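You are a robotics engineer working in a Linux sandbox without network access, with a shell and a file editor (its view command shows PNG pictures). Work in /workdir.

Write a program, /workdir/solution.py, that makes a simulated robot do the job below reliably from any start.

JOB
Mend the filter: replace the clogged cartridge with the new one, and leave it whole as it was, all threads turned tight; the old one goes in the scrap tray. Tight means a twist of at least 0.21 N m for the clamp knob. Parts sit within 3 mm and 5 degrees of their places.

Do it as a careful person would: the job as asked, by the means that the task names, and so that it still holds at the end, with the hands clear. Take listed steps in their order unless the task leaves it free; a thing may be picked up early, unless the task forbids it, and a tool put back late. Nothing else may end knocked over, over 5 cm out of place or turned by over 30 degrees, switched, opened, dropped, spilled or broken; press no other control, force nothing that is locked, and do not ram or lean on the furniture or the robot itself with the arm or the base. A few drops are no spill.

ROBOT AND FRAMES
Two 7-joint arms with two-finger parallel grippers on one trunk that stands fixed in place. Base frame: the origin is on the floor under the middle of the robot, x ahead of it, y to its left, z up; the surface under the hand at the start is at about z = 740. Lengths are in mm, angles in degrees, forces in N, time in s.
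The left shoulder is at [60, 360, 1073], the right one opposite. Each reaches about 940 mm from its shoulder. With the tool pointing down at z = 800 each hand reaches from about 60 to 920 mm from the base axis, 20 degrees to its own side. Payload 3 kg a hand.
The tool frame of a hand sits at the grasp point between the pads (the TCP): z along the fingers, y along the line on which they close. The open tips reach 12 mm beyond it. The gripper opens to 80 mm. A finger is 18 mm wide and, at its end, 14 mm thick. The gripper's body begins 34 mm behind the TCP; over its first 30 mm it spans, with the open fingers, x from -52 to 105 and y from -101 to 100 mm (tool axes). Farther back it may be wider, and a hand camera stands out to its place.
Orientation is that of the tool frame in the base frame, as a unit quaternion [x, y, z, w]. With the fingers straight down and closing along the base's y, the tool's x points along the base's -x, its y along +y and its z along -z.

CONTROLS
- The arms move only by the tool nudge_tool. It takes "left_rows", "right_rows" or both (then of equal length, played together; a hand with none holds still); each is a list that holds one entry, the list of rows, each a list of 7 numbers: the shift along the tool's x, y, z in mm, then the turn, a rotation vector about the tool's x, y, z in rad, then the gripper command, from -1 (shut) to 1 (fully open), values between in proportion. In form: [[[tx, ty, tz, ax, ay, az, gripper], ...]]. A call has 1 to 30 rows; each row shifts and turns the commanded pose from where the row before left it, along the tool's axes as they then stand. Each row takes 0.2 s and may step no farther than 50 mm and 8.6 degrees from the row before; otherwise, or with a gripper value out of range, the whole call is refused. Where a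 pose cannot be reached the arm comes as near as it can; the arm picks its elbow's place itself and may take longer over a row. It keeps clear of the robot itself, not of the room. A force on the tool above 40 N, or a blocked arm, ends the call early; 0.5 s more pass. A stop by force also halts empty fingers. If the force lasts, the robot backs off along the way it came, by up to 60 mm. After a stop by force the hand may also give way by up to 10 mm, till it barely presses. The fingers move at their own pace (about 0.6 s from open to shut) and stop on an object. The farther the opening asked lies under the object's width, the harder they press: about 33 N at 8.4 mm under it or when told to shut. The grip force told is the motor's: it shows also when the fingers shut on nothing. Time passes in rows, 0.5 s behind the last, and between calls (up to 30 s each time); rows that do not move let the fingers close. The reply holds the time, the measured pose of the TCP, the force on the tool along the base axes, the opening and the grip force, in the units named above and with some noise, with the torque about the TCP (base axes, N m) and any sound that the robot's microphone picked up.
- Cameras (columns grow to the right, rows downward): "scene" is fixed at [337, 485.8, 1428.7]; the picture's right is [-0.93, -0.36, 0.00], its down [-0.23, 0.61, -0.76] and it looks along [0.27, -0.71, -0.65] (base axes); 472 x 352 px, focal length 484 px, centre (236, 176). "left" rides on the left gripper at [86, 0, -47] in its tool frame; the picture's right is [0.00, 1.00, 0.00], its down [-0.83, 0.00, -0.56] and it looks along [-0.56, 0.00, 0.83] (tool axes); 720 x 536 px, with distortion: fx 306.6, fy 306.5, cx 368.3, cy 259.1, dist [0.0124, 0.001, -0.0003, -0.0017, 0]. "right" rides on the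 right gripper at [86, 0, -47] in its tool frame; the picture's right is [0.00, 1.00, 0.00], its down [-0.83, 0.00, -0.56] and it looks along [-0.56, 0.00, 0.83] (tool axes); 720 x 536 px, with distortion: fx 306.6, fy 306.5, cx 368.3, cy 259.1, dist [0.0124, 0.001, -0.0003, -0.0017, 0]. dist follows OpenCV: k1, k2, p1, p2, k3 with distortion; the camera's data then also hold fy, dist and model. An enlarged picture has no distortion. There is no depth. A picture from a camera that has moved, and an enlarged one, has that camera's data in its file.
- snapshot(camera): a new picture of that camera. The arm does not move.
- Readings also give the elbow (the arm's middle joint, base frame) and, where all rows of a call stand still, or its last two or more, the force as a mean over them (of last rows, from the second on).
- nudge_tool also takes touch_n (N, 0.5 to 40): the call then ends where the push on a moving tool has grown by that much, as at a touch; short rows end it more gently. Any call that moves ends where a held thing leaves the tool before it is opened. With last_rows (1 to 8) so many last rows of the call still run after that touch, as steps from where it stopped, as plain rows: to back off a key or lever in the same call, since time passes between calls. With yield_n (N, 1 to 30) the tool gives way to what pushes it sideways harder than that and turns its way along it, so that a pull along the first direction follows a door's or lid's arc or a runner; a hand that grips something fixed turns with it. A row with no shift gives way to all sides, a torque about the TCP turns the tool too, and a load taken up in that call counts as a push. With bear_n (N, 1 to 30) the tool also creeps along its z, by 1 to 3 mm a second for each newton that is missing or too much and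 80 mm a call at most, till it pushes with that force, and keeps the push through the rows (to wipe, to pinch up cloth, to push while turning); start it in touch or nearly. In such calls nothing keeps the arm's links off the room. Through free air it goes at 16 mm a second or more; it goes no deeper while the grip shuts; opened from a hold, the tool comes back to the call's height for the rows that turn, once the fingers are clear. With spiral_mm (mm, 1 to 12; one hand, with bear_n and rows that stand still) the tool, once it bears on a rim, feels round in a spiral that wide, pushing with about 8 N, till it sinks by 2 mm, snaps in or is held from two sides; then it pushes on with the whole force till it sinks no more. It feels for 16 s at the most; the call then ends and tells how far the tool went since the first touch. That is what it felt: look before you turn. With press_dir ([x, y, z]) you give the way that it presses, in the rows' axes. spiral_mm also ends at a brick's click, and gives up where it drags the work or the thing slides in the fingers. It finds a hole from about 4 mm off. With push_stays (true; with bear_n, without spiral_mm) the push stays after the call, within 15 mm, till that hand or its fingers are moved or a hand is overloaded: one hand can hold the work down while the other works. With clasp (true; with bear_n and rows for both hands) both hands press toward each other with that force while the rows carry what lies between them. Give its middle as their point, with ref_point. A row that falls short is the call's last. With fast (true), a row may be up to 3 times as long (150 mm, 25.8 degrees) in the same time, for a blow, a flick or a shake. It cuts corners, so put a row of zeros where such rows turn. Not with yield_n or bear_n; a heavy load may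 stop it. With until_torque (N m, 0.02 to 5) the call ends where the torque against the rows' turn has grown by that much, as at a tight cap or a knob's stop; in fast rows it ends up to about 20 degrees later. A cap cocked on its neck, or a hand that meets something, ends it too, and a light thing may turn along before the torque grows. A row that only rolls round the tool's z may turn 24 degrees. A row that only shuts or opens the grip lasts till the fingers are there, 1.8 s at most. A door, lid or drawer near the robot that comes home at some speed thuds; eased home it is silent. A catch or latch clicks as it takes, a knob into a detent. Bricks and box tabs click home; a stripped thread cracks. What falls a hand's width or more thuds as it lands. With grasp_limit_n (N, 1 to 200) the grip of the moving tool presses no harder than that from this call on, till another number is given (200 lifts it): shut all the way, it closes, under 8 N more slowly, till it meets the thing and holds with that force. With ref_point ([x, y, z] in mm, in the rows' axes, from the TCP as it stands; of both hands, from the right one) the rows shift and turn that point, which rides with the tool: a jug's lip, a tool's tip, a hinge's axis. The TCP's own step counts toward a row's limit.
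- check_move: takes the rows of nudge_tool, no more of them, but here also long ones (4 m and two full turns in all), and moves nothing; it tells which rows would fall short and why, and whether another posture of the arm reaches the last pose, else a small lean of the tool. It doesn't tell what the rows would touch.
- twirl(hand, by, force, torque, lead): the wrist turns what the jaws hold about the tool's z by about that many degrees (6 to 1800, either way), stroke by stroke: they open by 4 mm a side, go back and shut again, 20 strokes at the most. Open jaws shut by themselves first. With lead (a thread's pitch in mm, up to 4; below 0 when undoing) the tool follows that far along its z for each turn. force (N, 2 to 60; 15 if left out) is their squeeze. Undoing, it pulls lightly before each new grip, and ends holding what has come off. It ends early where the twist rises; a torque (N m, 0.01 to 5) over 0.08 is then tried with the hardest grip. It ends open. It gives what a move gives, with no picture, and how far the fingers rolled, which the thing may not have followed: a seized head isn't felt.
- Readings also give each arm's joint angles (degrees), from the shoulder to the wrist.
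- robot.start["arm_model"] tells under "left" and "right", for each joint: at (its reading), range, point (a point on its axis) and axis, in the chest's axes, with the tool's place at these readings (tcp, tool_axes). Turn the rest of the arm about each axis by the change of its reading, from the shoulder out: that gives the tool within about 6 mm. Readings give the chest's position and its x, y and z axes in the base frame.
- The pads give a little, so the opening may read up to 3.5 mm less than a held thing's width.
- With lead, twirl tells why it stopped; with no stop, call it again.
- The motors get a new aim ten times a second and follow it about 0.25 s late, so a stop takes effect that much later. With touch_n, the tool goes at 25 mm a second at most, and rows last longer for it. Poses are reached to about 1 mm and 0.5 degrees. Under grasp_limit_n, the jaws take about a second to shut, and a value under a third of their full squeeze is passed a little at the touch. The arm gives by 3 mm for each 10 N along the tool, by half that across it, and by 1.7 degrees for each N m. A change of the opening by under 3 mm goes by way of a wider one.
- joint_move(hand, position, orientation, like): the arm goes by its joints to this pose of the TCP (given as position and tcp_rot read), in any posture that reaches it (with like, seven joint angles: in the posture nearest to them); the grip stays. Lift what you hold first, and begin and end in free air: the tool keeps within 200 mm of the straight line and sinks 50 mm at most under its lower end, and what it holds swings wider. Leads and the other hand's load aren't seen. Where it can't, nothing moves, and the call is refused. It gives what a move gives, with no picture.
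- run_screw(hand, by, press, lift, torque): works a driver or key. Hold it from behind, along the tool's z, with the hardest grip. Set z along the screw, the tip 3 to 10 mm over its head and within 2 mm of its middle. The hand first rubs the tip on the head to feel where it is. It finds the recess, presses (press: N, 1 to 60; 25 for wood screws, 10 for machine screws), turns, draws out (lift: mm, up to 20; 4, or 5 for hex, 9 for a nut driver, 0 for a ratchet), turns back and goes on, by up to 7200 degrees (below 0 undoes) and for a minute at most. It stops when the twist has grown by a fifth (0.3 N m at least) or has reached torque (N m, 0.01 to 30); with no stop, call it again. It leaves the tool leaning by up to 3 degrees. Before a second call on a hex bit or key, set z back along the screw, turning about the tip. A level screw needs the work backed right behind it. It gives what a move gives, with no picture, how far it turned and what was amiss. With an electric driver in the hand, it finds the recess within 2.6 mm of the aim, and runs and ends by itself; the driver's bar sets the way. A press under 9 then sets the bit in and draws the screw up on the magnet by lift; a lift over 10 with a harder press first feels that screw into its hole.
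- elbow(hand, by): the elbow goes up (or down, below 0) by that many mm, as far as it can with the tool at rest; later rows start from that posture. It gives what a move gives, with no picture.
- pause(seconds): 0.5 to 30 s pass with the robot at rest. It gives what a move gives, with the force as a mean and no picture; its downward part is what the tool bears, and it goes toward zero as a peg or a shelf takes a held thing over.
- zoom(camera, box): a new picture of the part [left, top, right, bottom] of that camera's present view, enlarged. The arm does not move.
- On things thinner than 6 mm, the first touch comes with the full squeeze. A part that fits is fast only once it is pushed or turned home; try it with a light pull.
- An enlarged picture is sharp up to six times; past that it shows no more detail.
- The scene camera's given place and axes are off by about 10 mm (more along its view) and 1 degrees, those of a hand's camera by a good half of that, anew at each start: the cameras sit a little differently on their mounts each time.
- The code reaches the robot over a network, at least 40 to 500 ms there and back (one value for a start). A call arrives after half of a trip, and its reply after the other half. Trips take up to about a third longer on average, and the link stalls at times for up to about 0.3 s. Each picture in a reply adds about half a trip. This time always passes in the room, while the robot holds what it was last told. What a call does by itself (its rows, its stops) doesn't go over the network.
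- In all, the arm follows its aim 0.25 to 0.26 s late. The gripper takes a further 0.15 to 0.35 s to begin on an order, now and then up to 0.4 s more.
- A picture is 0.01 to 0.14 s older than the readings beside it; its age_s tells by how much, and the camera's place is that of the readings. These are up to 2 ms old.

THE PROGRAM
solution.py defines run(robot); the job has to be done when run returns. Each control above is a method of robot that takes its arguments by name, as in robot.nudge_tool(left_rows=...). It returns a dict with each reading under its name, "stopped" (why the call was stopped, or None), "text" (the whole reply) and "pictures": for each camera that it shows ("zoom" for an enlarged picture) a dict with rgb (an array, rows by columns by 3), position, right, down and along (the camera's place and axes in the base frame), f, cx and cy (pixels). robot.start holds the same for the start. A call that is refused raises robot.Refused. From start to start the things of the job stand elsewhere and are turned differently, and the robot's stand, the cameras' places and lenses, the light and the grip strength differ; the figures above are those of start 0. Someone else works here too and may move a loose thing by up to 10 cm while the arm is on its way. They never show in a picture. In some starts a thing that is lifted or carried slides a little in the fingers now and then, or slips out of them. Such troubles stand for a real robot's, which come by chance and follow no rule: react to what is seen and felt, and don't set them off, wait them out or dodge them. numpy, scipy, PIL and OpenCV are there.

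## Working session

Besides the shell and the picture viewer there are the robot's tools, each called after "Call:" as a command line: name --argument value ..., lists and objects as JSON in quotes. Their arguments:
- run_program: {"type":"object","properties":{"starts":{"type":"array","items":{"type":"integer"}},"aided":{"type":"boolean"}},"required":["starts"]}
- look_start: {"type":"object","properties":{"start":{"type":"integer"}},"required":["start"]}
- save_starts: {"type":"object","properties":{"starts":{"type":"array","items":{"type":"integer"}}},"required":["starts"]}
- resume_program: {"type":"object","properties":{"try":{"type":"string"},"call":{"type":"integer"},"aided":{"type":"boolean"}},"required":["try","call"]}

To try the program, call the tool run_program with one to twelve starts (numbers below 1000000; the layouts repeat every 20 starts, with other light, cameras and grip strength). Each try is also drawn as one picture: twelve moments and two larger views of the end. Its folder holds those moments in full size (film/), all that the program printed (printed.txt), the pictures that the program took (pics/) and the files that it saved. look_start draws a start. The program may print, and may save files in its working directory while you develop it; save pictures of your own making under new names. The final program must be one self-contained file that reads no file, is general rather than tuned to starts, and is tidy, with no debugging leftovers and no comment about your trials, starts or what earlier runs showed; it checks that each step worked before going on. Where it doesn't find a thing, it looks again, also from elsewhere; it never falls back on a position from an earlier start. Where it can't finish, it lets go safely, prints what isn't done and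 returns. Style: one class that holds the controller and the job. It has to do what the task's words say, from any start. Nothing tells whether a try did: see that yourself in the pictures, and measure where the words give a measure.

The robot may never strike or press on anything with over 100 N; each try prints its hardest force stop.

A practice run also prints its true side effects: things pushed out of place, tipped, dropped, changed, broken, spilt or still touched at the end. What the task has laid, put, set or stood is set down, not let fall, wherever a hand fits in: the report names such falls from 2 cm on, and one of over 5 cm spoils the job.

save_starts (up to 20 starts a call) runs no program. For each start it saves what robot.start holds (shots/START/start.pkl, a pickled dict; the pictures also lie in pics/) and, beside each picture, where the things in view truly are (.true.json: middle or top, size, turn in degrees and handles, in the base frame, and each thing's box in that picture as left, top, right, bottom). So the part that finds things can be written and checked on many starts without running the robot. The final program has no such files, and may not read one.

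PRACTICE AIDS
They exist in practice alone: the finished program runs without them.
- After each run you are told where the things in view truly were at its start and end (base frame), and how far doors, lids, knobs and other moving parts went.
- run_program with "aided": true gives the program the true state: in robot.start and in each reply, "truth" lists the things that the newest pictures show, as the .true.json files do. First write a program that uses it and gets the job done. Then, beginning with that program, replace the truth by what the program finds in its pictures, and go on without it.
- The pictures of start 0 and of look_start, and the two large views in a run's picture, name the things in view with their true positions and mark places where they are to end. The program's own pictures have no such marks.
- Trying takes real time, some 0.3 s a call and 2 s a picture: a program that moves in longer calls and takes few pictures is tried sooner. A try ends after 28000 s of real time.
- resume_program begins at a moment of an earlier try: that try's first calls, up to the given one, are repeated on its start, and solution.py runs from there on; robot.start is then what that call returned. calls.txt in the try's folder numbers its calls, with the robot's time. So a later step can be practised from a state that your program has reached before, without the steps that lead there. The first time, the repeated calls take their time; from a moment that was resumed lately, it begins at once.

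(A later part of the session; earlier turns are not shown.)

Call:
run_program --starts '[0,1,2,3,4,5,6,7,8,9,10,11]' --aided true

```text
start 0: the program ran to its end; ended at 57 s after 25 calls; force stops 0; side effects: none; picture: runs/013_start0/film.png
truly, at the start (base frame, mm): filter base middle [636.0, -99.0, 817.0], turned -97.0 degrees; new cartridge middle [590.0, 101.0, 770.0], turned 17.0 degrees; filter hood middle [636.0, -99.0, 839.0], turned -97.0 degrees; clamp knob middle [636.0, -99.0, 897.0], turned -97.0 degrees; scrap top [565.0, -255.0, 744.0], turned -90.0 degrees; dropping funnel middle [552.0, -500.0, 846.0], turned -90.0 degrees; scrap tray middle [565.0, -255.0, 754.0], turned -90.0 degrees; yellow thermometer middle [630.0, -500.0, 861.0], turned -90.0 degrees; bulb condenser middle [716.0, -500.0, 850.0], turned -90.0 degrees; glassware holder middle [630.0, -500.0, 782.0], turned -90.0 degrees; leaflet middle [840.0, -16.0, 873.0], turned -88.0 degrees
truly, at the end (base frame, mm): filter base middle [636.0, -99.0, 817.0], turned -97.0 degrees; new cartridge middle [590.0, 101.0, 770.0], turned 17.0 degrees; filter hood middle [636.0, -99.0, 839.0], turned -97.0 degrees; clamp knob middle [636.0, -99.0, 897.0], turned -97.0 degrees; scrap top [565.0, -255.0, 744.0], turned -90.0 degrees; dropping funnel middle [552.0, -500.0, 846.0], turned -90.0 degrees; yellow thermometer middle [630.0, -500.0, 861.0], turned -90.0 degrees; hose plug middle [355.0, 465.0, 747.0], turned -180.0 degrees; bulb condenser middle [716.0, -500.0, 850.0], turned -90.0 degrees
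->[ 420  400 1150] t 2.4 l [ 422.2  400.4 1153.8] yt [-0.   0.1] F [0.6, -1.0, -0.1] T [0.0, 0.01, 0.0] w 80.3 0.1 j [  8 -36 -11 140  -7  76   0] 
->[ 420 -400 1150] t 4.5 r [ 418.4 -399.3 1148.1] yt [0.1 0.1] F [0.1, 1.1, 1.1] T [-0.04, -0.02, 0.01] w 80.3 0.0 j [ -1 -36  -5 142  -3  75  -4] 
->[ 480  170 1120] t 7.4 l [ 480.1  170.7 1119.8] yt [0.1 0. ] F [0.0, -0.86, -0.03] T [0.01, 0.02, -0.02] w 80.3 0.1 j [ 17 -17   7 130   2  67  23] 
->[ 560   60 1070] t 11.4 l [ 559.1   61.4 1070.7] yt [55.1  0. ] F [0.2, -0.11, 0.26] T [0.0, -0.03, -0.02] w 80.3 0.1 j [ 17   6  14 111  -2  63  87] 
->[ 500  130 1090] t 15.6 l [ 501.2  129.7 1089.3] yt [ -5.  -25.1] F [-0.1, 0.19, -0.22] T [0.0, -0.03, 0.02] w 80.3 0.0 j [ 12   6  13 107   7  92  19] 
->[ 560  230 1080] t 20.5 l [ 558.8  231.4 1080.7] yt [-79.9  15.1] F [0.2, 0.09, -0.04] T [0.02, -0.01, 0.02] w 80.3 0.1 j [ 10  -9   0 129  17  56 -79] 
->[ 620  120 1060] t 24.8 l [ 618.9  120.7 1059.7] yt [-139.8   -0. ] F [0.37, -0.14, 0.07] T [0.0, 0.01, -0.01] w 80.3 0.1 j [  17   11    7  106   -2   63 -116] 
->[ 420  400 1150] t 30.5 l [ 419.1  399.3 1146.9] yt [0.3 0.2] F [0.0, -0.4, -0.2] T [-0.03, 0.03, -0.01] w 80.3 0.1 j [ -6 -36  -1 142   0  74  -6] 
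->[ 480 -170 1120] t 33.4 r [ 479.5 -168.5 1120.9] yt [-0. -0.] F [0.4, 0.45, 0.03] T [-0.01, 0.0, 0.01] w 80.3 0.0 j [  8 -18  15 130   5  68  21] 
->[ 560  -60 1070] t 37.6 r [ 560.9  -61.4 1070.4] yt [-54.9   0.2] F [0.52, 0.27, -0.05] T [0.02, 0.0, -0.02] w 80.3 0.1 j [  9   6  23 111  -3  63  88] 
->[ 500 -130 1090] t 41.8 r [ 501.3 -129.5 1090.2] yt [  4.8 -25.1] F [-0.32, -0.08, 0.36] T [0.01, 0.02, -0.02] w 80.3 0.3 j [  3   6  22 106   7  92  19] 
->[ 560 -230 1080] t 46.6 r [ 560.5 -231.9 1080.4] yt [79.9 15. ] F [0.02, 0.05, 0.12] T [-0.03, 0.04, -0.02] w 80.3 0.0 j [  2  -8   8 128  18  56 -80] 
->[ 620 -120 1060] t 50.9 r [ 619.3 -119.9 1060. ] yt [140.   -0.3] F [0.17, 0.11, 0.01] T [0.02, 0.01, 0.01] w 80.3 0.1 j [  10   11   15  106   -3   63 -114] 
->[ 420 -400 1150] t 56.5 r [ 421.7 -402.  1150.4] yt [0.  0.1] F [-0.6, 0.0, 0.0] T [-0.03, -0.05, -0.02] w 80.3 0.1 j [-15 -36   7 141   4  75 -11]

start 1: the program ran to its end; ended at 46 s after 25 calls; force stops 0; side effects: none; picture: runs/013_start1/film.png
truly, at the start (base frame, mm): filter base middle [556.0, 2.0, 817.0], turned -141.0 degrees; new cartridge middle [651.0, 118.0, 770.0], turned 84.0 degrees; filter hood middle [556.0, 2.0, 839.0], turned -141.0 degrees; clamp knob middle [556.0, 2.0, 897.0], turned -141.0 degrees; scrap top [565.0, -205.0, 744.0], turned -90.0 degrees; leaflet middle [868.0, 137.0, 873.0], turned -91.0 degrees; yellow thermometer middle [630.0, -450.0, 861.0], turned -90.0 degrees; dropping funnel middle [552.0, -450.0, 846.0], turned -90.0 degrees; bulb condenser middle [716.0, -450.0, 850.0], turned -90.0 degrees; scrap tray middle [565.0, -205.0, 754.0], turned -90.0 degrees; glassware holder middle [630.0, -450.0, 782.0], turned -90.0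 degrees
truly, at the end (base frame, mm): filter base middle [556.0, 2.0, 817.0], turned -141.0 degrees; new cartridge middle [651.0, 118.0, 770.0], turned 84.0 degrees; filter hood middle [556.0, 2.0, 839.0], turned -141.0 degrees; clamp knob middle [556.0, 2.0, 897.0], turned -141.0 degrees; scrap top [565.0, -205.0, 744.0], turned -90.0 degrees; dropping funnel middle [552.0, -450.0, 846.0], turned -90.0 degrees; yellow thermometer middle [630.0, -450.0, 861.0], turned -90.0 degrees; bulb condenser middle [716.0, -450.0, 850.0], turned -90.0 degrees
->[ 420  400 1150] t 2.9 l [ 421.6  399.9 1149.1] yt [-0. -0.] F [0.1, -0.7, 0.1] T [-0.03, -0.03, 0.03] w 79.6 0.1 j [  1 -36  -6 141  -4  75  -3] 
->[ 420 -400 1150] t 5.4 r [ 420.4 -399.7 1150.4] yt [-0. -0.] F [-0.6, 0.4, 0.1] T [-0.04, 0.02, 0.0] w 80.0 0.0 j [  0 -36  -5 141  -3  75  -4] 
->[ 480  170 1120] t 8.5 l [ 480.3  171.1 1119.5] yt [-0. -0.] F [0.23, -0.38, 0.27] T [0.0, -0.04, -0.01] w 79.6 0.0 j [ 10 -17  12 130   4  67  21] 
->[ 560   60 1070] t 11.3 l [ 560.2   60.4 1069.9] yt [55.1  0.2] F [0.26, -0.1, 0.31] T [0.01, 0.0, 0.0] w 79.6 0.1 j [ 11   6  21 111  -3  63  88] 
->[ 500  130 1090] t 14.4 l [ 499.7  130.6 1090.5] yt [ -5. -25.] F [0.05, 0.31, 0.35] T [0.0, -0.02, 0.01] w 79.6 0.0 j [  5   5  20 107   6  92  19] 
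->[ 560  230 1080] t 18.0 l [ 560.1  230.2 1080.3] yt [-79.9  14.9] F [0.22, -0.25, 0.07] T [-0.01, 0.01, 0.01] w 79.6 0.0 j [  4  -8   6 128  18  56 -79] 
->[ 620  120 1060] t 21.0 l [ 620.   119.8 1059.8] yt [-140.   -0.] F [0.0, -0.31, 0.0] T [0.02, -0.02, 0.01] w 79.6 0.1 j [  11   11   13  106   -3   63 -115] 
->[ 420  400 1150] t 25.5 l [ 420.2  400.5 1149.1] yt [ 0.1 -0.1] F [0.0, -0.8, 0.2] T [-0.01, 0.04, 0.0] w 79.6 0.2 j [-12 -36   5 141   3  75  -9] 
->[ 480 -170 1120] t 28.6 r [ 479.6 -169.9 1119.6] yt [-0. -0.] F [-0.14, 0.26, 0.11] T [0.0, -0.02, 0.03] w 80.0 0.1 j [  9 -18  14 130   5  67  21] 
->[ 560  -60 1070] t 31.4 r [ 559.2  -60.7 1071. ] yt [-55.   -0.1] F [0.2, 0.18, -0.06] T [0.0, -0.01, 0.0] w 80.0 0.1 j [ 10   6  22 111  -3  63  88] 
->[ 500 -130 1090] t 34.4 r [ 500.  -129.9 1090.5] yt [  4.8 -24.8] F [-0.28, -0.03, 0.1] T [-0.01, -0.01, -0.03] w 80.0 0.1 j [  4   5  21 107   7  91  19] 
->[ 560 -230 1080] t 38.0 r [ 560.1 -230.5 1080.7] yt [80.1 15. ] F [0.11, -0.32, 0.01] T [0.02, 0.01, 0.0] w 80.0 0.0 j [  3  -8   7 128  18  56 -80] 
->[ 620 -120 1060] t 41.1 r [ 620.1 -120.8 1059.6] yt [140.  -0.] F [0.21, 0.42, -0.23] T [-0.03, -0.01, 0.02] w 80.0 0.0 j [  10   11   14  106   -3   63 -115] 
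->[ 420 -400 1150] t 45.5 r [ 420.1 -401.3 1149.2] yt [-0.2  0.2] F [-0.9, 0.2, 0.5] T [0.02, -0.01, -0.06] w 80.0 0.1 j [-15 -36   7 141   4  75 -10]

start 2: the program ran to its end; ended at 44 s after 25 calls; force stops 0; side effects: none; picture: runs/013_start2/film.png
truly, at the start (base frame, mm): filter base middle [584.0, 180.0, 817.0], turned -110.0 degrees; new cartridge middle [609.0, 36.0, 770.0], turned -79.0 degrees; filter hood middle [584.0, 180.0, 839.0], turned -110.0 degrees; clamp knob middle [584.0, 180.0, 897.0], turned -110.0 degrees; scrap top [565.0, -155.0, 744.0], turned -90.0 degrees; scrap tray middle [565.0, -155.0, 754.0], turned -90.0 degrees; leaflet middle [787.0, -53.0, 873.0], turned -83.0 degrees; dropping funnel middle [552.0, -400.0, 846.0], turned -90.0 degrees; yellow thermometer middle [630.0, -400.0, 861.0], turned -90.0 degrees; bulb condenser middle [716.0, -400.0, 850.0], turned -90.0 degrees; hose plug middle [355.0, 565.0, 747.0], turned -180.0 degrees; hose plug middle [400.0, 600.0, 747.0], turned -180.0 degrees
truly, at the end (base frame, mm): filter base middle [584.0, 180.0, 817.0], turned -110.0 degrees; new cartridge middle [609.0, 36.0, 770.0], turned -79.0 degrees; filter hood middle [584.0, 180.0, 839.0], turned -110.0 degrees; clamp knob middle [584.0, 180.0, 897.0], turned -110.0 degrees; scrap top [565.0, -155.0, 744.0], turned -90.0 degrees; dropping funnel middle [552.0, -400.0, 846.0], turned -90.0 degrees; yellow thermometer middle [630.0, -400.0, 861.0], turned -90.0 degrees; bulb condenser middle [716.0, -400.0, 850.0], turned -90.0 degrees; glassware holder middle [630.0, -400.0, 782.0], turned -90.0 degrees
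->[ 420  400 1150] t 1.2 l [ 419.2  401.8 1149.4] yt [-0.   0.1] F [-0.1, -0.4, -0.1] T [-0.02, 0.06, 0.02] w 79.9 0.0 j [ -2 -36  -4 141  -2  75  -4] 
->[ 420 -400 1150] t 3.6 r [ 418.4 -401.  1149.3] yt [0.1 0.1] F [-0.6, 0.1, -0.9] T [-0.03, 0.02, -0.03] w 80.1 0.0 j [  7 -37 -11 141  -7  75   0] 
->[ 480  170 1120] t 6.0 l [ 480.1  173.4 1117.4] yt [-0. -0.] F [0.41, -0.76, -0.23] T [0.0, 0.0, 0.02] w 79.9 0.0 j [  7 -18  15 130   5  67  20] 
->[ 560   60 1070] t 8.9 l [ 558.8   62.3 1069.8] yt [55.   0.1] F [0.43, -0.13, -0.05] T [0.02, 0.02, -0.01] w 79.9 0.1 j [  8   6  24 112  -3  63  88] 
->[ 500  130 1090] t 12.1 l [ 499.9  130.3 1090.6] yt [ -4.9 -24.7] F [0.04, 0.13, -0.04] T [-0.01, -0.03, 0.0] w 79.9 0.0 j [  2   5  23 107   6  91  19] 
->[ 560  230 1080] t 15.8 l [ 560.5  230.  1079.6] yt [-80.   15.1] F [0.22, 0.12, -0.3] T [0.05, 0.01, -0.01] w 79.9 0.0 j [  2  -8   9 128  19  56 -80] 
->[ 620  120 1060] t 19.0 l [ 618.7  119.3 1060. ] yt [-139.9    0.1] F [0.62, -0.11, -0.02] T [0.01, -0.03, -0.02] w 79.9 0.1 j [   9   11   15  106   -3   63 -114] 
->[ 420  400 1150] t 23.6 l [ 420.6  399.5 1147.9] yt [0.1 0.1] F [0.6, -0.5, 0.1] T [0.03, 0.01, 0.02] w 79.9 0.1 j [-16 -36   8 141   5  75 -11] 
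->[ 480 -170 1120] t 26.0 r [ 480.7 -171.3 1120.4] yt [-0. -0.] F [0.13, 0.33, -0.12] T [0.0, 0.01, -0.02] w 80.1 0.1 j [ 17 -17   7 130   2  67  22] 
->[ 560  -60 1070] t 29.0 r [ 560.3  -60.4 1069.5] yt [-55.1  -0.1] F [0.17, -0.14, -0.08] T [0.0, -0.01, -0.01] w 80.1 0.0 j [ 17   6  14 111  -2  63  87] 
->[ 500 -130 1090] t 32.1 r [ 500.1 -130.9 1090.1] yt [  5. -25.] F [-0.4, -0.14, 0.17] T [-0.02, 0.0, 0.01] w 80.1 0.1 j [ 12   5  13 107   7  92  18] 
->[ 560 -230 1080] t 35.9 r [ 560.  -230.  1079.8] yt [80.  15.3] F [0.0, -0.12, -0.2] T [0.02, -0.01, 0.01] w 80.1 0.0 j [ 10  -8   0 129  17  55 -79] 
->[ 620 -120 1060] t 39.0 r [ 619.4 -118.9 1060.5] yt [139.9  -0.3] F [0.08, 0.1, 0.09] T [-0.02, 0.0, -0.01] w 80.1 0.1 j [  17   11    7  106   -2   63 -115] 
->[ 420 -400 1150] t 43.6 r [ 421.3 -400.8 1147.8] yt [-0.3  0. ] F [0.5, 0.0, -0.3] T [0.0, -0.01, 0.01] w 80.1 0.1 j [ -6 -36   0 141   0  74  -6]

start 3: the program ran to its end; ended at 52 s after 25 calls; force stops 0; side effects: none; picture: runs/013_start3/film.png
truly, at the start (base frame, mm): filter base middle [609.0, 15.0, 817.0], turned -82.0 degrees; new cartridge middle [654.0, 275.0, 770.0], turned 87.0 degrees; filter hood middle [609.0, 15.0, 839.0], turned -82.0 degrees; clamp knob middle [609.0, 15.0, 897.0], turned -82.0 degrees; scrap top [515.0, -155.0, 744.0], turned -90.0 degrees; yellow thermometer middle [580.0, -400.0, 861.0], turned -90.0 degrees; dropping funnel middle [502.0, -400.0, 846.0], turned -90.0 degrees; bulb condenser middle [666.0, -400.0, 850.0], turned -90.0 degrees; scrap tray middle [515.0, -155.0, 754.0], turned -90.0 degrees; glassware holder middle [580.0, -400.0, 782.0], turned -90.0 degrees; leaflet middle [806.0, 92.0, 873.0], turned -93.0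 degrees
truly, at the end (base frame, mm): filter base middle [609.0, 15.0, 817.0], turned -82.0 degrees; new cartridge middle [654.0, 275.0, 770.0], turned 87.0 degrees; filter hood middle [609.0, 15.0, 839.0], turned -82.0 degrees; clamp knob middle [609.0, 15.0, 897.0], turned -82.0 degrees; scrap top [515.0, -155.0, 744.0], turned -90.0 degrees; dropping funnel middle [502.0, -400.0, 846.0], turned -90.0 degrees; yellow thermometer middle [580.0, -400.0, 861.0], turned -90.0 degrees; bulb condenser middle [666.0, -400.0, 850.0], turned -90.0 degrees; glassware holder middle [580.0, -400.0, 782.0], turned -90.0 degrees
->[ 420  400 1150] t 1.7 l [ 420.   399.1 1151. ] yt [-0.   0.1] F [0.2, 0.4, -0.7] T [0.03, 0.03, -0.01] w 79.9 0.0 j [  0 -36  -5 141  -3  75  -4] 
->[ 420 -400 1150] t 4.7 r [ 420.5 -399.6 1150. ] yt [0.1 0. ] F [0.0, 0.3, 0.8] T [0.0, 0.02, 0.0] w 80.1 0.1 j [  4 -36  -8 141  -5  75  -2] 
->[ 480  170 1120] t 7.3 l [ 480.5  169.9 1120.3] yt [0.1 0. ] F [-0.04, -0.62, 0.23] T [0.04, -0.01, 0.02] w 79.9 0.1 j [  9 -17  14 130   5  68  21] 
->[ 560   60 1070] t 10.8 l [ 560.1   60.1 1070.4] yt [54.8 -0.2] F [0.14, -0.21, -0.05] T [0.03, -0.01, 0.02] w 79.9 0.1 j [  9   7  22 111  -3  63  88] 
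->[ 500  130 1090] t 14.6 l [ 500.4  130.  1090.2] yt [ -5.1 -25. ] F [0.02, 0.16, 0.09] T [0.0, 0.02, -0.01] w 79.9 0.0 j [  4   6  21 107   6  92  19] 
->[ 560  230 1080] t 18.9 l [ 559.8  230.3 1080.7] yt [-79.8  15.2] F [0.09, -0.12, -0.13] T [0.0, 0.0, 0.02] w 79.9 0.1 j [  3  -8   8 128  18  56 -80] 
->[ 620  120 1060] t 22.7 l [ 619.9  119.5 1060.3] yt [-139.9    0.1] F [0.34, 0.03, 0.32] T [0.01, 0.03, 0.03] w 79.9 0.1 j [  10   11   14  106   -3   63 -115] 
->[ 420  400 1150] t 27.9 l [ 419.2  400.1 1149.6] yt [-0.   0.3] F [0.2, -0.4, -0.2] T [0.0, 0.01, 0.01] w 79.9 0.0 j [-15 -36   7 141   4  75 -10] 
->[ 480 -170 1120] t 31.3 r [ 480.2 -170.9 1120.5] yt [0.1 0. ] F [-0.12, 0.27, 0.03] T [0.0, 0.0, 0.02] w 80.1 0.1 j [ 13 -17  10 130   3  67  22] 
->[ 560  -60 1070] t 34.8 r [ 559.9  -61.  1069.9] yt [-55.1   0.2] F [0.07, 0.21, 0.18] T [0.01, 0.02, -0.01] w 80.1 0.1 j [ 14   6  18 111  -2  63  88] 
->[ 500 -130 1090] t 38.5 r [ 500.3 -131.2 1089.9] yt [  5.1 -25. ] F [-0.35, -0.12, -0.06] T [0.0, 0.01, 0.01] w 80.1 0.0 j [  8   5  17 107   7  92  19] 
->[ 560 -230 1080] t 42.9 r [ 560.  -230.5 1079.3] yt [80.1 14.9] F [0.26, -0.44, 0.18] T [0.0, 0.0, 0.02] w 80.1 0.0 j [  7  -8   4 128  18  56 -79] 
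->[ 620 -120 1060] t 46.6 r [ 620.1 -120.7 1059.9] yt [140.   -0.1] F [0.34, -0.06, -0.04] T [-0.03, 0.0, -0.01] w 80.1 0.0 j [  13   11   10  106   -2   63 -115] 
->[ 420 -400 1150] t 51.8 r [ 419.5 -400.7 1149.2] yt [-0.1 -0.1] F [0.1, 0.7, -0.3] T [-0.01, 0.0, 0.02] w 80.1 0.1 j [-11 -36   3 141   2  75  -8]

start 4: the program ran to its end; ended at 48 s after 25 calls; force stops 0; side effects: none; picture: runs/013_start4/film.png
truly, at the start (base frame, mm): filter base middle [597.0, -64.0, 817.0], turned -129.0 degrees; new cartridge middle [719.0, -98.0, 770.0], turned -161.0 degrees; filter hood middle [597.0, -64.0, 839.0], turned -129.0 degrees; clamp knob middle [597.0, -64.0, 897.0], turned -129.0 degrees; scrap top [565.0, -255.0, 744.0], turned -90.0 degrees; yellow thermometer middle [630.0, -500.0, 861.0], turned -90.0 degrees; dropping funnel middle [552.0, -500.0, 846.0], turned -90.0 degrees; scrap tray middle [565.0, -255.0, 754.0], turned -90.0 degrees; bulb condenser middle [716.0, -500.0, 850.0], turned -90.0 degrees; glassware holder middle [630.0, -500.0, 782.0], turned -90.0 degrees
truly, at the end (base frame, mm): filter base middle [597.0, -64.0, 817.0], turned -129.0 degrees; new cartridge middle [719.0, -98.0, 770.0], turned -161.0 degrees; filter hood middle [597.0, -64.0, 839.0], turned -129.0 degrees; clamp knob middle [597.0, -64.0, 897.0], turned -129.0 degrees; scrap top [565.0, -255.0, 744.0], turned -90.0 degrees; dropping funnel middle [552.0, -500.0, 846.0], turned -90.0 degrees; yellow thermometer middle [630.0, -500.0, 861.0], turned -90.0 degrees; hose plug middle [355.0, 465.0, 747.0], turned -180.0 degrees; hose plug middle [400.0, 500.0, 747.0], turned -180.0 degrees; bulb condenser middle [716.0, -500.0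, 850.0], turned -90.0 degrees
->[ 420  400 1150] t 2.4 l [ 419.7  400.6 1150.7] yt [-0.   0.1] F [-0.4, -0.2, 0.0] T [-0.01, 0.01, -0.02] w 79.6 0.1 j [  9 -37 -12 141  -8  76   1] 
->[ 420 -400 1150] t 4.3 r [ 420.4 -400.2 1150.1] yt [0.1 0.1] F [0.4, -0.6, -0.6] T [-0.05, 0.04, 0.0] w 80.1 0.1 j [ -2 -36  -4 141  -2  75  -4] 
->[ 480  170 1120] t 6.9 l [ 479.4  168.6 1120.3] yt [0.1 0. ] F [0.32, -0.58, -0.23] T [-0.01, -0.01, 0.05] w 79.6 0.1 j [ 20 -17   4 130   1  67  24] 
->[ 560   60 1070] t 10.1 l [ 560.3   60.1 1069.5] yt [55.   0.1] F [0.03, 0.08, 0.05] T [0.01, 0.02, 0.02] w 79.6 0.2 j [ 20   6  11 111  -2  63  87] 
->[ 500  130 1090] t 13.5 l [ 499.9  129.8 1089.8] yt [ -5.  -25.1] F [-0.28, 0.23, 0.04] T [-0.02, 0.02, 0.0] w 79.6 0.1 j [ 14   5  10 107   7  92  18] 
->[ 560  230 1080] t 17.5 l [ 559.9  229.6 1080.4] yt [-79.9  15. ] F [-0.13, 0.41, -0.19] T [0.0, 0.0, 0.03] w 79.6 0.0 j [ 13  -8  -2 128  17  56 -78] 
->[ 620  120 1060] t 20.9 l [ 619.3  119.9 1059.1] yt [-140.    -0.1] F [-0.08, -0.11, -0.05] T [-0.05, 0.0, -0.02] w 79.6 0.1 j [  19   11    5  106   -1   63 -116] 
->[ 420  400 1150] t 25.8 l [ 419.4  399.3 1148.7] yt [ 0.3 -0. ] F [-1.1, -0.1, 0.2] T [0.0, 0.02, 0.03] w 79.6 0.0 j [ -4 -36  -2 141  -1  75  -5] 
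->[ 480 -170 1120] t 28.3 r [ 480.2 -169.7 1121.1] yt [-0. -0.] F [0.31, 0.7, -0.14] T [0.01, -0.01, -0.02] w 80.1 0.1 j [  8 -18  15 129   5  68  20] 
->[ 560  -60 1070] t 31.6 r [ 559.5  -60.6 1069.9] yt [-55.    0.1] F [0.3, 0.01, 0.09] T [-0.02, -0.03, 0.01] w 80.1 0.1 j [  8   7  24 111  -3  63  88] 
->[ 500 -130 1090] t 35.0 r [ 499.8 -130.2 1090.9] yt [  4.8 -24.8] F [0.12, -0.29, 0.15] T [-0.02, 0.03, 0.02] w 80.1 0.1 j [  3   5  22 107   6  92  19] 
->[ 560 -230 1080] t 39.0 r [ 559.9 -230.  1080.8] yt [79.9 14.9] F [0.38, -0.06, 0.06] T [0.01, 0.0, -0.01] w 80.1 0.1 j [  2  -8   8 128  18  56 -80] 
->[ 620 -120 1060] t 42.4 r [ 620.3 -121.3 1060.6] yt [139.8  -0. ] F [0.12, 0.4, 0.22] T [0.02, -0.01, 0.02] w 80.1 0.1 j [   9   11   15  106   -3   63 -114] 
->[ 420 -400 1150] t 47.2 r [ 419.8 -400.3 1148.9] yt [-0.3 -0.1] F [0.2, 0.8, 0.1] T [0.0, 0.02, 0.0] w 80.1 0.2 j [-16 -36   8 141   5  75 -11]

start 5: the program ran to its end; ended at 45 s after 25 calls; force stops 0; side effects: none; picture: runs/013_start5/film.png
truly, at the start (base frame, mm): filter base middle [484.0, -108.0, 817.0], turned -55.0 degrees; new cartridge middle [618.0, -106.0, 770.0], turned 74.0 degrees; filter hood middle [484.0, -108.0, 839.0], turned -55.0 degrees; clamp knob middle [484.0, -108.0, 897.0], turned -55.0 degrees; scrap top [515.0, -255.0, 744.0], turned -90.0 degrees; yellow thermometer middle [580.0, -500.0, 861.0], turned -90.0 degrees; dropping funnel middle [502.0, -500.0, 846.0], turned -90.0 degrees; bulb condenser middle [666.0, -500.0, 850.0], turned -90.0 degrees; scrap tray middle [515.0, -255.0, 754.0], turned -90.0 degrees; glassware holder middle [580.0, -500.0, 782.0], turned -90.0 degrees; leaflet middle [831.0, -107.0, 873.0], turned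 -91.0 degrees
truly, at the end (base frame, mm): filter base middle [484.0, -108.0, 817.0], turned -55.0 degrees; new cartridge middle [618.0, -106.0, 770.0], turned 74.0 degrees; filter hood middle [484.0, -108.0, 839.0], turned -55.0 degrees; clamp knob middle [484.0, -108.0, 897.0], turned -55.0 degrees; scrap top [515.0, -255.0, 744.0], turned -90.0 degrees; dropping funnel middle [502.0, -500.0, 846.0], turned -90.0 degrees; yellow thermometer middle [580.0, -500.0, 861.0], turned -90.0 degrees; bulb condenser middle [666.0, -500.0, 850.0], turned -90.0 degrees; hose plug middle [350.0, 500.0, 747.0], turned -180.0 degrees; hose plug middle [305.0, 465.0, 747.0], turned -180.0 degrees; hose plug middle [395.0, 545.0, 747.0], turned -180.0 degrees; scrap tray middle [515.0, -255.0, 754.0], turned -90.0 degrees; glassware holder middle [580.0, -500.0, 782.0], turned -90.0 degrees
->[ 420  400 1150] t 2.4 l [ 419.4  401.8 1151.3] yt [-0.  0.] F [-0.1, -0.5, -0.4] T [0.04, 0.03, 0.0] w 80.0 0.1 j [ 15 -38 -18 140 -11  76   4] 
->[ 420 -400 1150] t 4.0 r [ 418.9 -399.7 1148.8] yt [0.1 0.1] F [0.1, -0.6, -0.3] T [0.01, -0.04, -0.03] w 80.2 0.1 j [ -1 -36  -4 141  -2  75  -4] 
->[ 480  170 1120] t 6.4 l [ 479.8  170.7 1118.8] yt [0.1 0. ] F [0.18, -0.4, 0.07] T [-0.02, -0.01, 0.02] w 80.0 0.0 j [ 25 -17  -1 130   0  67  24] 
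->[ 560   60 1070] t 9.4 l [ 559.9   61.  1070. ] yt [55.2  0. ] F [-0.04, 0.01, -0.16] T [-0.01, -0.02, -0.02] w 80.0 0.0 j [ 25   6   6 111  -1  63  87] 
->[ 500  130 1090] t 12.6 l [ 499.4  130.  1090.5] yt [ -5.2 -24.8] F [-0.38, 0.05, 0.2] T [-0.01, 0.01, 0.02] w 80.0 0.1 j [ 19   5   5 107   8  92  18] 
->[ 560  230 1080] t 16.4 l [ 559.2  230.8 1080.4] yt [-79.8  15.2] F [0.2, 0.31, 0.08] T [0.02, -0.01, -0.03] w 80.0 0.0 j [ 18  -8  -7 129  16  55 -78] 
->[ 620  120 1060] t 19.7 l [ 619.2  121.3 1059.7] yt [-139.8    0.3] F [0.01, -0.1, -0.09] T [-0.02, -0.03, 0.01] w 80.0 0.0 j [  23   11    0  106    0   63 -117] 
->[ 420  400 1150] t 24.3 l [ 419.3  401.  1148.4] yt [0.3 0.3] F [0.1, -1.4, -0.2] T [0.01, -0.03, 0.01] w 80.0 0.2 j [  1 -36  -6 141  -4  74  -3] 
->[ 480 -170 1120] t 26.7 r [ 478.6 -170.  1120.1] yt [-0. -0.] F [-0.03, 0.34, 0.01] T [0.03, 0.01, 0.02] w 80.2 0.0 j [  8 -18  15 130   5  68  20] 
->[ 560  -60 1070] t 29.7 r [ 559.6  -60.7 1069.8] yt [-54.9  -0.4] F [-0.08, 0.17, 0.26] T [-0.02, 0.02, 0.0] w 80.2 0.1 j [  8   6  23 111  -2  63  88] 
->[ 500 -130 1090] t 32.9 r [ 499.8 -129.8 1090. ] yt [  5.1 -25. ] F [-0.46, -0.18, -0.07] T [0.0, -0.02, -0.02] w 80.2 0.1 j [  3   6  22 107   6  92  19] 
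->[ 560 -230 1080] t 36.7 r [ 559.8 -229.7 1080.4] yt [79.8 15.1] F [0.16, 0.17, 0.3] T [0.01, 0.01, -0.02] w 80.2 0.0 j [  2  -8   8 128  19  56 -80] 
->[ 620 -120 1060] t 39.9 r [ 619.3 -119.8 1059.7] yt [140.1   0.1] F [-0.03, 0.1, 0.24] T [-0.02, -0.01, -0.01] w 80.2 0.0 j [   9   11   15  106   -3   63 -115] 
->[ 420 -400 1150] t 44.6 r [ 420.1 -400.7 1149.9] yt [0.1 0.2] F [0.4, -0.4, 0.3] T [-0.02, 0.0, 0.0] w 80.2 0.0 j [-16 -36   8 141   5  75 -11]

start 6: the program ran to its end; ended at 43 s after 25 calls; force stops 0; side effects: none; picture: runs/013_start6/film.png
truly, at the start (base frame, mm): filter base middle [606.0, 56.0, 817.0], turned -103.0 degrees; new cartridge middle [712.0, 105.0, 770.0], turned -153.0 degrees; filter hood middle [606.0, 56.0, 839.0], turned -103.0 degrees; clamp knob middle [606.0, 56.0, 897.0], turned -103.0 degrees; scrap top [615.0, -155.0, 744.0], turned -90.0 degrees; yellow thermometer middle [680.0, -400.0, 861.0], turned -90.0 degrees; dropping funnel middle [602.0, -400.0, 846.0], turned -90.0 degrees; bulb condenser middle [766.0, -400.0, 850.0], turned -90.0 degrees; scrap tray middle [615.0, -155.0, 754.0], turned -90.0 degrees; leaflet middle [937.0, -2.0, 873.0], turned -89.0 degrees
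truly, at the end (base frame, mm): filter base middle [606.0, 56.0, 817.0], turned -103.0 degrees; new cartridge middle [712.0, 105.0, 770.0], turned -153.0 degrees; filter hood middle [606.0, 56.0, 839.0], turned -103.0 degrees; clamp knob middle [606.0, 56.0, 897.0], turned -103.0 degrees; scrap top [615.0, -155.0, 744.0], turned -90.0 degrees; dropping funnel middle [602.0, -400.0, 846.0], turned -90.0 degrees; yellow thermometer middle [680.0, -400.0, 861.0], turned -90.0 degrees
->[ 420  400 1150] t 2.0 l [ 419.   399.6 1148.7] yt [-0.   0.1] F [-0.1, -0.5, -0.2] T [0.04, 0.0, 0.04] w 80.1 0.1 j [  2 -36  -7 141  -4  75  -3] 
->[ 420 -400 1150] t 4.3 r [ 420.3 -402.  1149.8] yt [0.1 0.1] F [-0.4, 0.3, -0.1] T [-0.01, 0.0, 0.01] w 80.1 0.1 j [  2 -36  -8 141  -4  75  -2] 
->[ 480  170 1120] t 6.7 l [ 480.2  168.5 1119.5] yt [-0. -0.] F [0.1, -0.74, -0.03] T [-0.01, -0.01, 0.0] w 80.1 0.1 j [ 11 -17  12 130   4  67  21] 
->[ 560   60 1070] t 9.6 l [ 559.8   59.6 1070.1] yt [54.9  0.1] F [0.12, -0.36, -0.22] T [-0.01, -0.01, 0.03] w 80.1 0.2 j [ 12   6  20 111  -3  63  88] 
->[ 500  130 1090] t 12.6 l [ 500.3  129.9 1090.1] yt [ -4.9 -24.8] F [-0.11, 0.17, -0.22] T [0.01, -0.03, 0.03] w 80.1 0.0 j [  6   5  19 107   7  92  19] 
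->[ 560  230 1080] t 16.3 l [ 559.9  229.2 1080.2] yt [-80.1  14.9] F [0.09, 0.22, 0.08] T [0.0, 0.02, 0.04] w 80.1 0.1 j [  5  -8   6 128  18  56 -79] 
->[ 620  120 1060] t 19.3 l [ 619.3  119.7 1059.8] yt [-140.    -0.1] F [-0.18, -0.24, 0.09] T [0.02, -0.02, 0.0] w 80.1 0.0 j [  12   11   12  106   -3   63 -115] 
->[ 420  400 1150] t 23.8 l [ 418.9  399.9 1150. ] yt [ 0.1 -0.1] F [0.3, -0.1, -0.2] T [-0.01, 0.0, 0.0] w 80.1 0.1 j [-12 -36   4 141   3  75  -9] 
->[ 480 -170 1120] t 26.2 r [ 479.4 -169.9 1119.3] yt [-0. -0.] F [0.1, 0.09, 0.13] T [0.0, 0.03, -0.02] w 80.1 0.1 j [ 12 -17  11 130   4  67  21] 
->[ 560  -60 1070] t 29.0 r [ 560.5  -60.3 1069.5] yt [-55.    0.1] F [0.4, 0.03, 0.16] T [-0.01, 0.02, 0.01] w 80.1 0.1 j [ 13   6  19 111  -2  63  88] 
->[ 500 -130 1090] t 32.1 r [ 500.1 -130.1 1090.9] yt [  5.1 -24.7] F [-0.09, 0.05, 0.1] T [0.0, -0.03, -0.04] w 80.1 0.1 j [  7   5  18 107   7  92  19] 
->[ 560 -230 1080] t 35.8 r [ 559.6 -230.7 1080.3] yt [79.9 14.9] F [0.02, -0.05, 0.12] T [-0.01, 0.04, 0.0] w 80.1 0.1 j [  6  -8   5 129  18  56 -79] 
->[ 620 -120 1060] t 38.9 r [ 620.1 -120.  1060. ] yt [140.2  -0. ] F [0.08, 0.11, -0.12] T [0.01, 0.02, 0.01] w 80.1 0.1 j [  13   11   11  106   -2   63 -115] 
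->[ 420 -400 1150] t 43.3 r [ 419.3 -401.1 1148.8] yt [-0.3 -0. ] F [0.0, 0.2, -0.5] T [-0.03, 0.03, 0.0] w 80.1 0.1 j [-11 -36   4 141   2  75  -8]

start 7: the program ran to its end; ended at 42 s after 25 calls; force stops 0; side effects: none; picture: runs/013_start7/film.png
truly, at the start (base frame, mm): filter base middle [543.0, 64.0, 817.0], turned -124.0 degrees; new cartridge middle [664.0, 86.0, 770.0], turned -126.0 degrees; filter hood middle [543.0, 64.0, 839.0], turned -124.0 degrees; clamp knob middle [543.0, 64.0, 897.0], turned -124.0 degrees; scrap top [515.0, -155.0, 744.0], turned -90.0 degrees; yellow thermometer middle [580.0, -400.0, 861.0], turned -90.0 degrees; dropping funnel middle [502.0, -400.0, 846.0], turned -90.0 degrees; bulb condenser middle [666.0, -400.0, 850.0], turned -90.0 degrees; scrap tray middle [515.0, -155.0, 754.0], turned -90.0 degrees; glassware holder middle [580.0, -400.0, 782.0], turned -90.0 degrees; leaflet middle [844.0, 79.0, 873.0], turned -89.0 degrees
truly, at the end (base frame, mm): filter base middle [543.0, 64.0, 817.0], turned -124.0 degrees; new cartridge middle [664.0, 86.0, 770.0], turned -126.0 degrees; filter hood middle [543.0, 64.0, 839.0], turned -124.0 degrees; clamp knob middle [543.0, 64.0, 897.0], turned -124.0 degrees; scrap top [515.0, -155.0, 744.0], turned -90.0 degrees; dropping funnel middle [502.0, -400.0, 846.0], turned -90.0 degrees; yellow thermometer middle [580.0, -400.0, 861.0], turned -90.0 degrees; bulb condenser middle [666.0, -400.0, 850.0], turned -90.0 degrees; glassware holder middle [580.0, -400.0, 782.0], turned -90.0 degrees
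->[ 420  400 1150] t 1.8 l [ 419.3  398.2 1149.5] yt [-0.   0.2] F [0.9, 0.0, 0.3] T [0.0, 0.06, -0.02] w 80.0 0.0 j [ -2 -36  -4 141  -2  75  -4] 
->[ 420 -400 1150] t 3.5 r [ 419.3 -400.1 1150.2] yt [0.1 0.2] F [0.8, 0.2, -0.5] T [0.0, 0.02, -0.01] w 80.1 0.0 j [  0 -36  -5 141  -3  75  -4] 
->[ 480  170 1120] t 5.8 l [ 480.4  168.6 1120.4] yt [0.1 0. ] F [0.07, -0.51, 0.15] T [0.01, 0.02, 0.02] w 80.0 0.1 j [  8 -18  16 130   5  68  20] 
->[ 560   60 1070] t 8.7 l [ 559.6   59.7 1070.5] yt [55.  0.] F [0.03, -0.15, -0.12] T [0.01, 0.0, 0.0] w 80.0 0.0 j [  8   7  24 111  -3  63  88] 
->[ 500  130 1090] t 11.7 l [ 500.3  129.1 1090.1] yt [ -4.8 -25. ] F [-0.21, 0.23, 0.2] T [0.04, 0.01, 0.01] w 80.0 0.1 j [  3   6  23 107   6  92  20] 
->[ 560  230 1080] t 15.4 l [ 560.1  230.2 1080.3] yt [-79.9  15. ] F [-0.04, -0.39, 0.11] T [-0.01, 0.02, -0.01] w 80.0 0.1 j [  2  -8   9 128  19  56 -80] 
->[ 620  120 1060] t 18.4 l [ 619.8  120.2 1060.4] yt [-140.     0.1] F [0.12, -0.03, -0.27] T [-0.01, -0.02, 0.0] w 80.0 0.0 j [   9   11   15  106   -3   63 -115] 
->[ 420  400 1150] t 22.8 l [ 419.6  399.5 1148.4] yt [0.1 0.3] F [-0.4, 0.1, -0.5] T [0.0, -0.01, -0.03] w 80.0 0.0 j [-16 -36   8 141   5  75 -11] 
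->[ 480 -170 1120] t 25.2 r [ 478.9 -171.  1120. ] yt [-0. -0.] F [0.15, 0.52, 0.1] T [-0.01, -0.04, -0.02] w 80.1 0.1 j [  9 -18  14 130   4  67  21] 
->[ 560  -60 1070] t 28.0 r [ 559.4  -61.1 1070.8] yt [-54.8  -0.1] F [0.17, 0.31, -0.22] T [-0.02, -0.01, -0.02] w 80.1 0.0 j [ 10   6  22 111  -2  63  87] 
->[ 500 -130 1090] t 31.1 r [ 499.6 -130.1 1090.4] yt [  5.  -24.8] F [-0.17, -0.04, -0.24] T [0.0, 0.01, -0.03] w 80.1 0.0 j [  4   5  21 107   7  91  19] 
->[ 560 -230 1080] t 34.8 r [ 560.1 -230.4 1080.1] yt [80.1 15. ] F [-0.08, -0.3, -0.12] T [-0.02, -0.01, 0.0] w 80.1 0.0 j [  3  -8   7 129  18  56 -80] 
->[ 620 -120 1060] t 37.8 r [ 618.5 -119.6 1060.2] yt [140.   -0.2] F [0.08, 0.19, -0.02] T [0.02, 0.03, 0.0] w 80.1 0.1 j [  10   11   14  106   -3   63 -115] 
->[ 420 -400 1150] t 42.2 r [ 419.5 -401.  1150. ] yt [-0.1 -0.1] F [0.0, -0.1, 0.1] T [-0.03, 0.01, 0.0] w 80.1 0.1 j [-15 -36   6 141   4  75 -10]

start 8: the program ran to its end; ended at 48 s after 25 calls; force stops 0; side effects: none; picture: runs/013_start8/film.png
truly, at the start (base frame, mm): filter base middle [612.0, 286.0, 817.0], turned -111.0 degrees; new cartridge middle [524.0, 57.0, 770.0], turned 74.0 degrees; filter hood middle [612.0, 286.0, 839.0], turned -111.0 degrees; clamp knob middle [612.0, 286.0, 897.0], turned -111.0 degrees; scrap top [565.0, -155.0, 744.0], turned -90.0 degrees; scrap tray middle [565.0, -155.0, 754.0], turned -90.0 degrees; dropping funnel middle [552.0, -400.0, 846.0], turned -90.0 degrees; hose plug middle [355.0, 565.0, 747.0], turned -180.0 degrees
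truly, at the end (base frame, mm): filter base middle [612.0, 286.0, 817.0], turned -111.0 degrees; new cartridge middle [524.0, 57.0, 770.0], turned 74.0 degrees; filter hood middle [612.0, 286.0, 839.0], turned -111.0 degrees; clamp knob middle [612.0, 286.0, 897.0], turned -111.0 degrees; scrap top [565.0, -155.0, 744.0], turned -90.0 degrees; dropping funnel middle [552.0, -400.0, 846.0], turned -90.0 degrees; yellow thermometer middle [630.0, -400.0, 861.0], turned -90.0 degrees; bulb condenser middle [716.0, -400.0, 850.0], turned -90.0 degrees; hose plug middle [355.0, 565.0, 747.0], turned -180.0 degrees; hose plug middle [400.0, 600.0, 747.0], turned -180.0 degrees
->[ 420  400 1150] t 1.1 l [ 419.   401.  1150.5] yt [ 0.  -0.1] F [0.5, 0.1, 0.0] T [0.01, 0.04, 0.01] w 79.8 0.1 j [  0 -36  -6 141  -3  75  -3] 
->[ 420 -400 1150] t 3.8 r [ 417.7 -399.9 1152.7] yt [-0. -0.] F [-0.2, -0.9, -0.1] T [-0.02, -0.01, 0.0] w 80.2 0.1 j [ 15 -38 -17 141 -11  77   4] 
->[ 480  170 1120] t 6.3 l [ 481.2  167.9 1119.7] yt [-0. -0.] F [0.06, -0.33, 0.16] T [-0.02, -0.03, 0.0] w 79.8 0.1 j [ 10 -17  13 129   4  67  21] 
->[ 560   60 1070] t 9.6 l [ 560.5   59.1 1071.6] yt [55.   0.2] F [0.56, -0.08, -0.24] T [0.02, 0.0, -0.05] w 79.8 0.0 j [ 10   6  21 111  -3  63  88] 
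->[ 500  130 1090] t 13.2 l [ 499.7  131.8 1089.9] yt [ -5.  -25.2] F [-0.2, 0.26, 0.22] T [-0.03, 0.0, -0.01] w 79.8 0.1 j [  5   6  20 107   7  92  19] 
->[ 560  230 1080] t 17.3 l [ 560.5  229.3 1081. ] yt [-80.3  15.2] F [-0.08, 0.01, -0.09] T [-0.02, 0.0, 0.0] w 79.8 0.1 j [  4  -8   6 128  18  56 -80] 
->[ 620  120 1060] t 20.8 l [ 620.6  119.6 1059.6] yt [-140.1    0.3] F [-0.17, -0.33, 0.21] T [0.01, -0.02, -0.01] w 79.8 0.0 j [  11   12   13  106   -3   63 -115] 
->[ 420  400 1150] t 25.7 l [ 420.4  401.4 1146.7] yt [ 0.2 -0. ] F [0.6, -0.6, 0.1] T [0.03, 0.05, 0.0] w 79.8 0.0 j [-13 -36   5 141   3  74  -9] 
->[ 480 -170 1120] t 28.3 r [ 480.7 -172.8 1117.4] yt [-0. -0.] F [0.26, 0.23, 0.25] T [0.0, 0.0, 0.04] w 80.2 0.1 j [ 25 -17  -1 130   0  67  24] 
->[ 560  -60 1070] t 31.6 r [ 558.6  -60.1 1070.4] yt [-54.8  -0. ] F [0.25, 0.16, -0.11] T [-0.02, 0.01, -0.04] w 80.2 0.1 j [ 25   6   6 111  -1  63  86] 
->[ 500 -130 1090] t 35.2 r [ 499.5 -131.6 1089. ] yt [  4.9 -25. ] F [-0.01, -0.16, 0.01] T [0.01, -0.01, -0.01] w 80.2 0.0 j [ 19   5   5 107   8  92  18] 
->[ 560 -230 1080] t 39.3 r [ 559.6 -230.7 1080.1] yt [80. 15.] F [-0.24, 0.04, -0.1] T [-0.02, -0.01, 0.0] w 80.2 0.1 j [ 17  -8  -7 129  16  55 -78] 
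->[ 620 -120 1060] t 42.8 r [ 618.5 -120.2 1059.9] yt [140.   -0.1] F [0.49, 0.08, -0.54] T [0.0, -0.01, -0.01] w 80.2 0.1 j [  23   11    0  106    0   63 -117] 
->[ 420 -400 1150] t 47.8 r [ 418.9 -403.4 1150. ] yt [-0.3 -0. ] F [0.5, 0.0, 0.3] T [-0.03, -0.02, 0.0] w 80.2 0.1 j [  0 -36  -6 141  -4  75  -3]

start 9: the program ran to its end; ended at 44 s after 25 calls; force stops 0; side effects: none; picture: runs/013_start9/film.png
truly, at the start (base frame, mm): filter base middle [623.0, -97.0, 817.0], turned -57.0 degrees; new cartridge middle [460.0, -3.0, 770.0], turned 65.0 degrees; filter hood middle [623.0, -97.0, 839.0], turned -57.0 degrees; clamp knob middle [623.0, -97.0, 897.0], turned -57.0 degrees; scrap top [515.0, -255.0, 744.0], turned -90.0 degrees; dropping funnel middle [502.0, -500.0, 846.0], turned -90.0 degrees; yellow thermometer middle [580.0, -500.0, 861.0], turned -90.0 degrees; bulb condenser middle [666.0, -500.0, 850.0], turned -90.0 degrees; scrap tray middle [515.0, -255.0, 754.0], turned -90.0 degrees; glassware holder middle [580.0, -500.0, 782.0], turned -90.0 degrees
truly, at the end (base frame, mm): filter base middle [623.0, -97.0, 817.0], turned -57.0 degrees; new cartridge middle [460.0, -3.0, 770.0], turned 65.0 degrees; filter hood middle [623.0, -97.0, 839.0], turned -57.0 degrees; clamp knob middle [623.0, -97.0, 897.0], turned -57.0 degrees; scrap top [515.0, -255.0, 744.0], turned -90.0 degrees; dropping funnel middle [502.0, -500.0, 846.0], turned -90.0 degrees; yellow thermometer middle [580.0, -500.0, 861.0], turned -90.0 degrees; bulb condenser middle [666.0, -500.0, 850.0], turned -90.0 degrees; hose plug middle [350.0, 500.0, 747.0], turned -180.0 degrees; hose plug middle [305.0, 465.0, 747.0], turned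 -180.0 degrees; hose plug middle [395.0, 545.0, 747.0], turned -180.0 degrees; scrap tray middle [515.0, -255.0, 754.0], turned -90.0 degrees; glassware holder middle [580.0, -500.0, 782.0], turned -90.0 degrees
->[ 420  400 1150] t 2.4 l [ 420.7  399.1 1149. ] yt [-0.1  0. ] F [-0.5, -0.1, 0.7] T [0.01, -0.01, 0.02] w 80.3 0.1 j [ 16 -38 -18 141 -11  76   4] 
->[ 420 -400 1150] t 3.6 r [ 419.9 -399.8 1151.2] yt [0.  0.1] F [0.5, 0.0, -0.4] T [-0.03, 0.0, 0.0] w 79.8 0.0 j [ -4 -36  -2 141  -1  75  -5] 
->[ 480  170 1120] t 6.0 l [ 481.3  169.4 1119.7] yt [-0. -0.] F [-0.08, -0.52, 0.02] T [0.01, 0.03, 0.02] w 80.3 0.0 j [ 28 -17  -3 130  -1  67  25] 
->[ 560   60 1070] t 8.9 l [ 560.8   59.7 1070.6] yt [54.9  0.1] F [0.04, -0.07, 0.07] T [0.01, -0.01, 0.01] w 80.3 0.1 j [ 28   6   3 111   0  63  86] 
->[ 500  130 1090] t 12.1 l [ 499.8  131.8 1091.2] yt [ -4.9 -25.2] F [-0.19, 0.22, 0.27] T [-0.02, 0.04, 0.02] w 80.3 0.1 j [ 22   5   2 107   8  92  18] 
->[ 560  230 1080] t 15.8 l [ 559.1  229.7 1079.1] yt [-80.1  15.2] F [0.03, -0.07, 0.22] T [0.01, -0.01, -0.03] w 80.3 0.0 j [ 20  -8  -9 129  16  55 -78] 
->[ 620  120 1060] t 19.0 l [ 618.2  118.7 1059.8] yt [-140.1   -0. ] F [0.13, -0.19, -0.12] T [-0.02, -0.01, 0.01] w 80.3 0.1 j [  26   11   -2  106    0   63 -117] 
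->[ 420  400 1150] t 23.5 l [ 420.2  401.4 1151. ] yt [0.  0.1] F [0.2, 0.6, 0.3] T [0.0, -0.03, 0.03] w 80.3 0.1 j [  2 -36  -7 141  -4  75  -2] 
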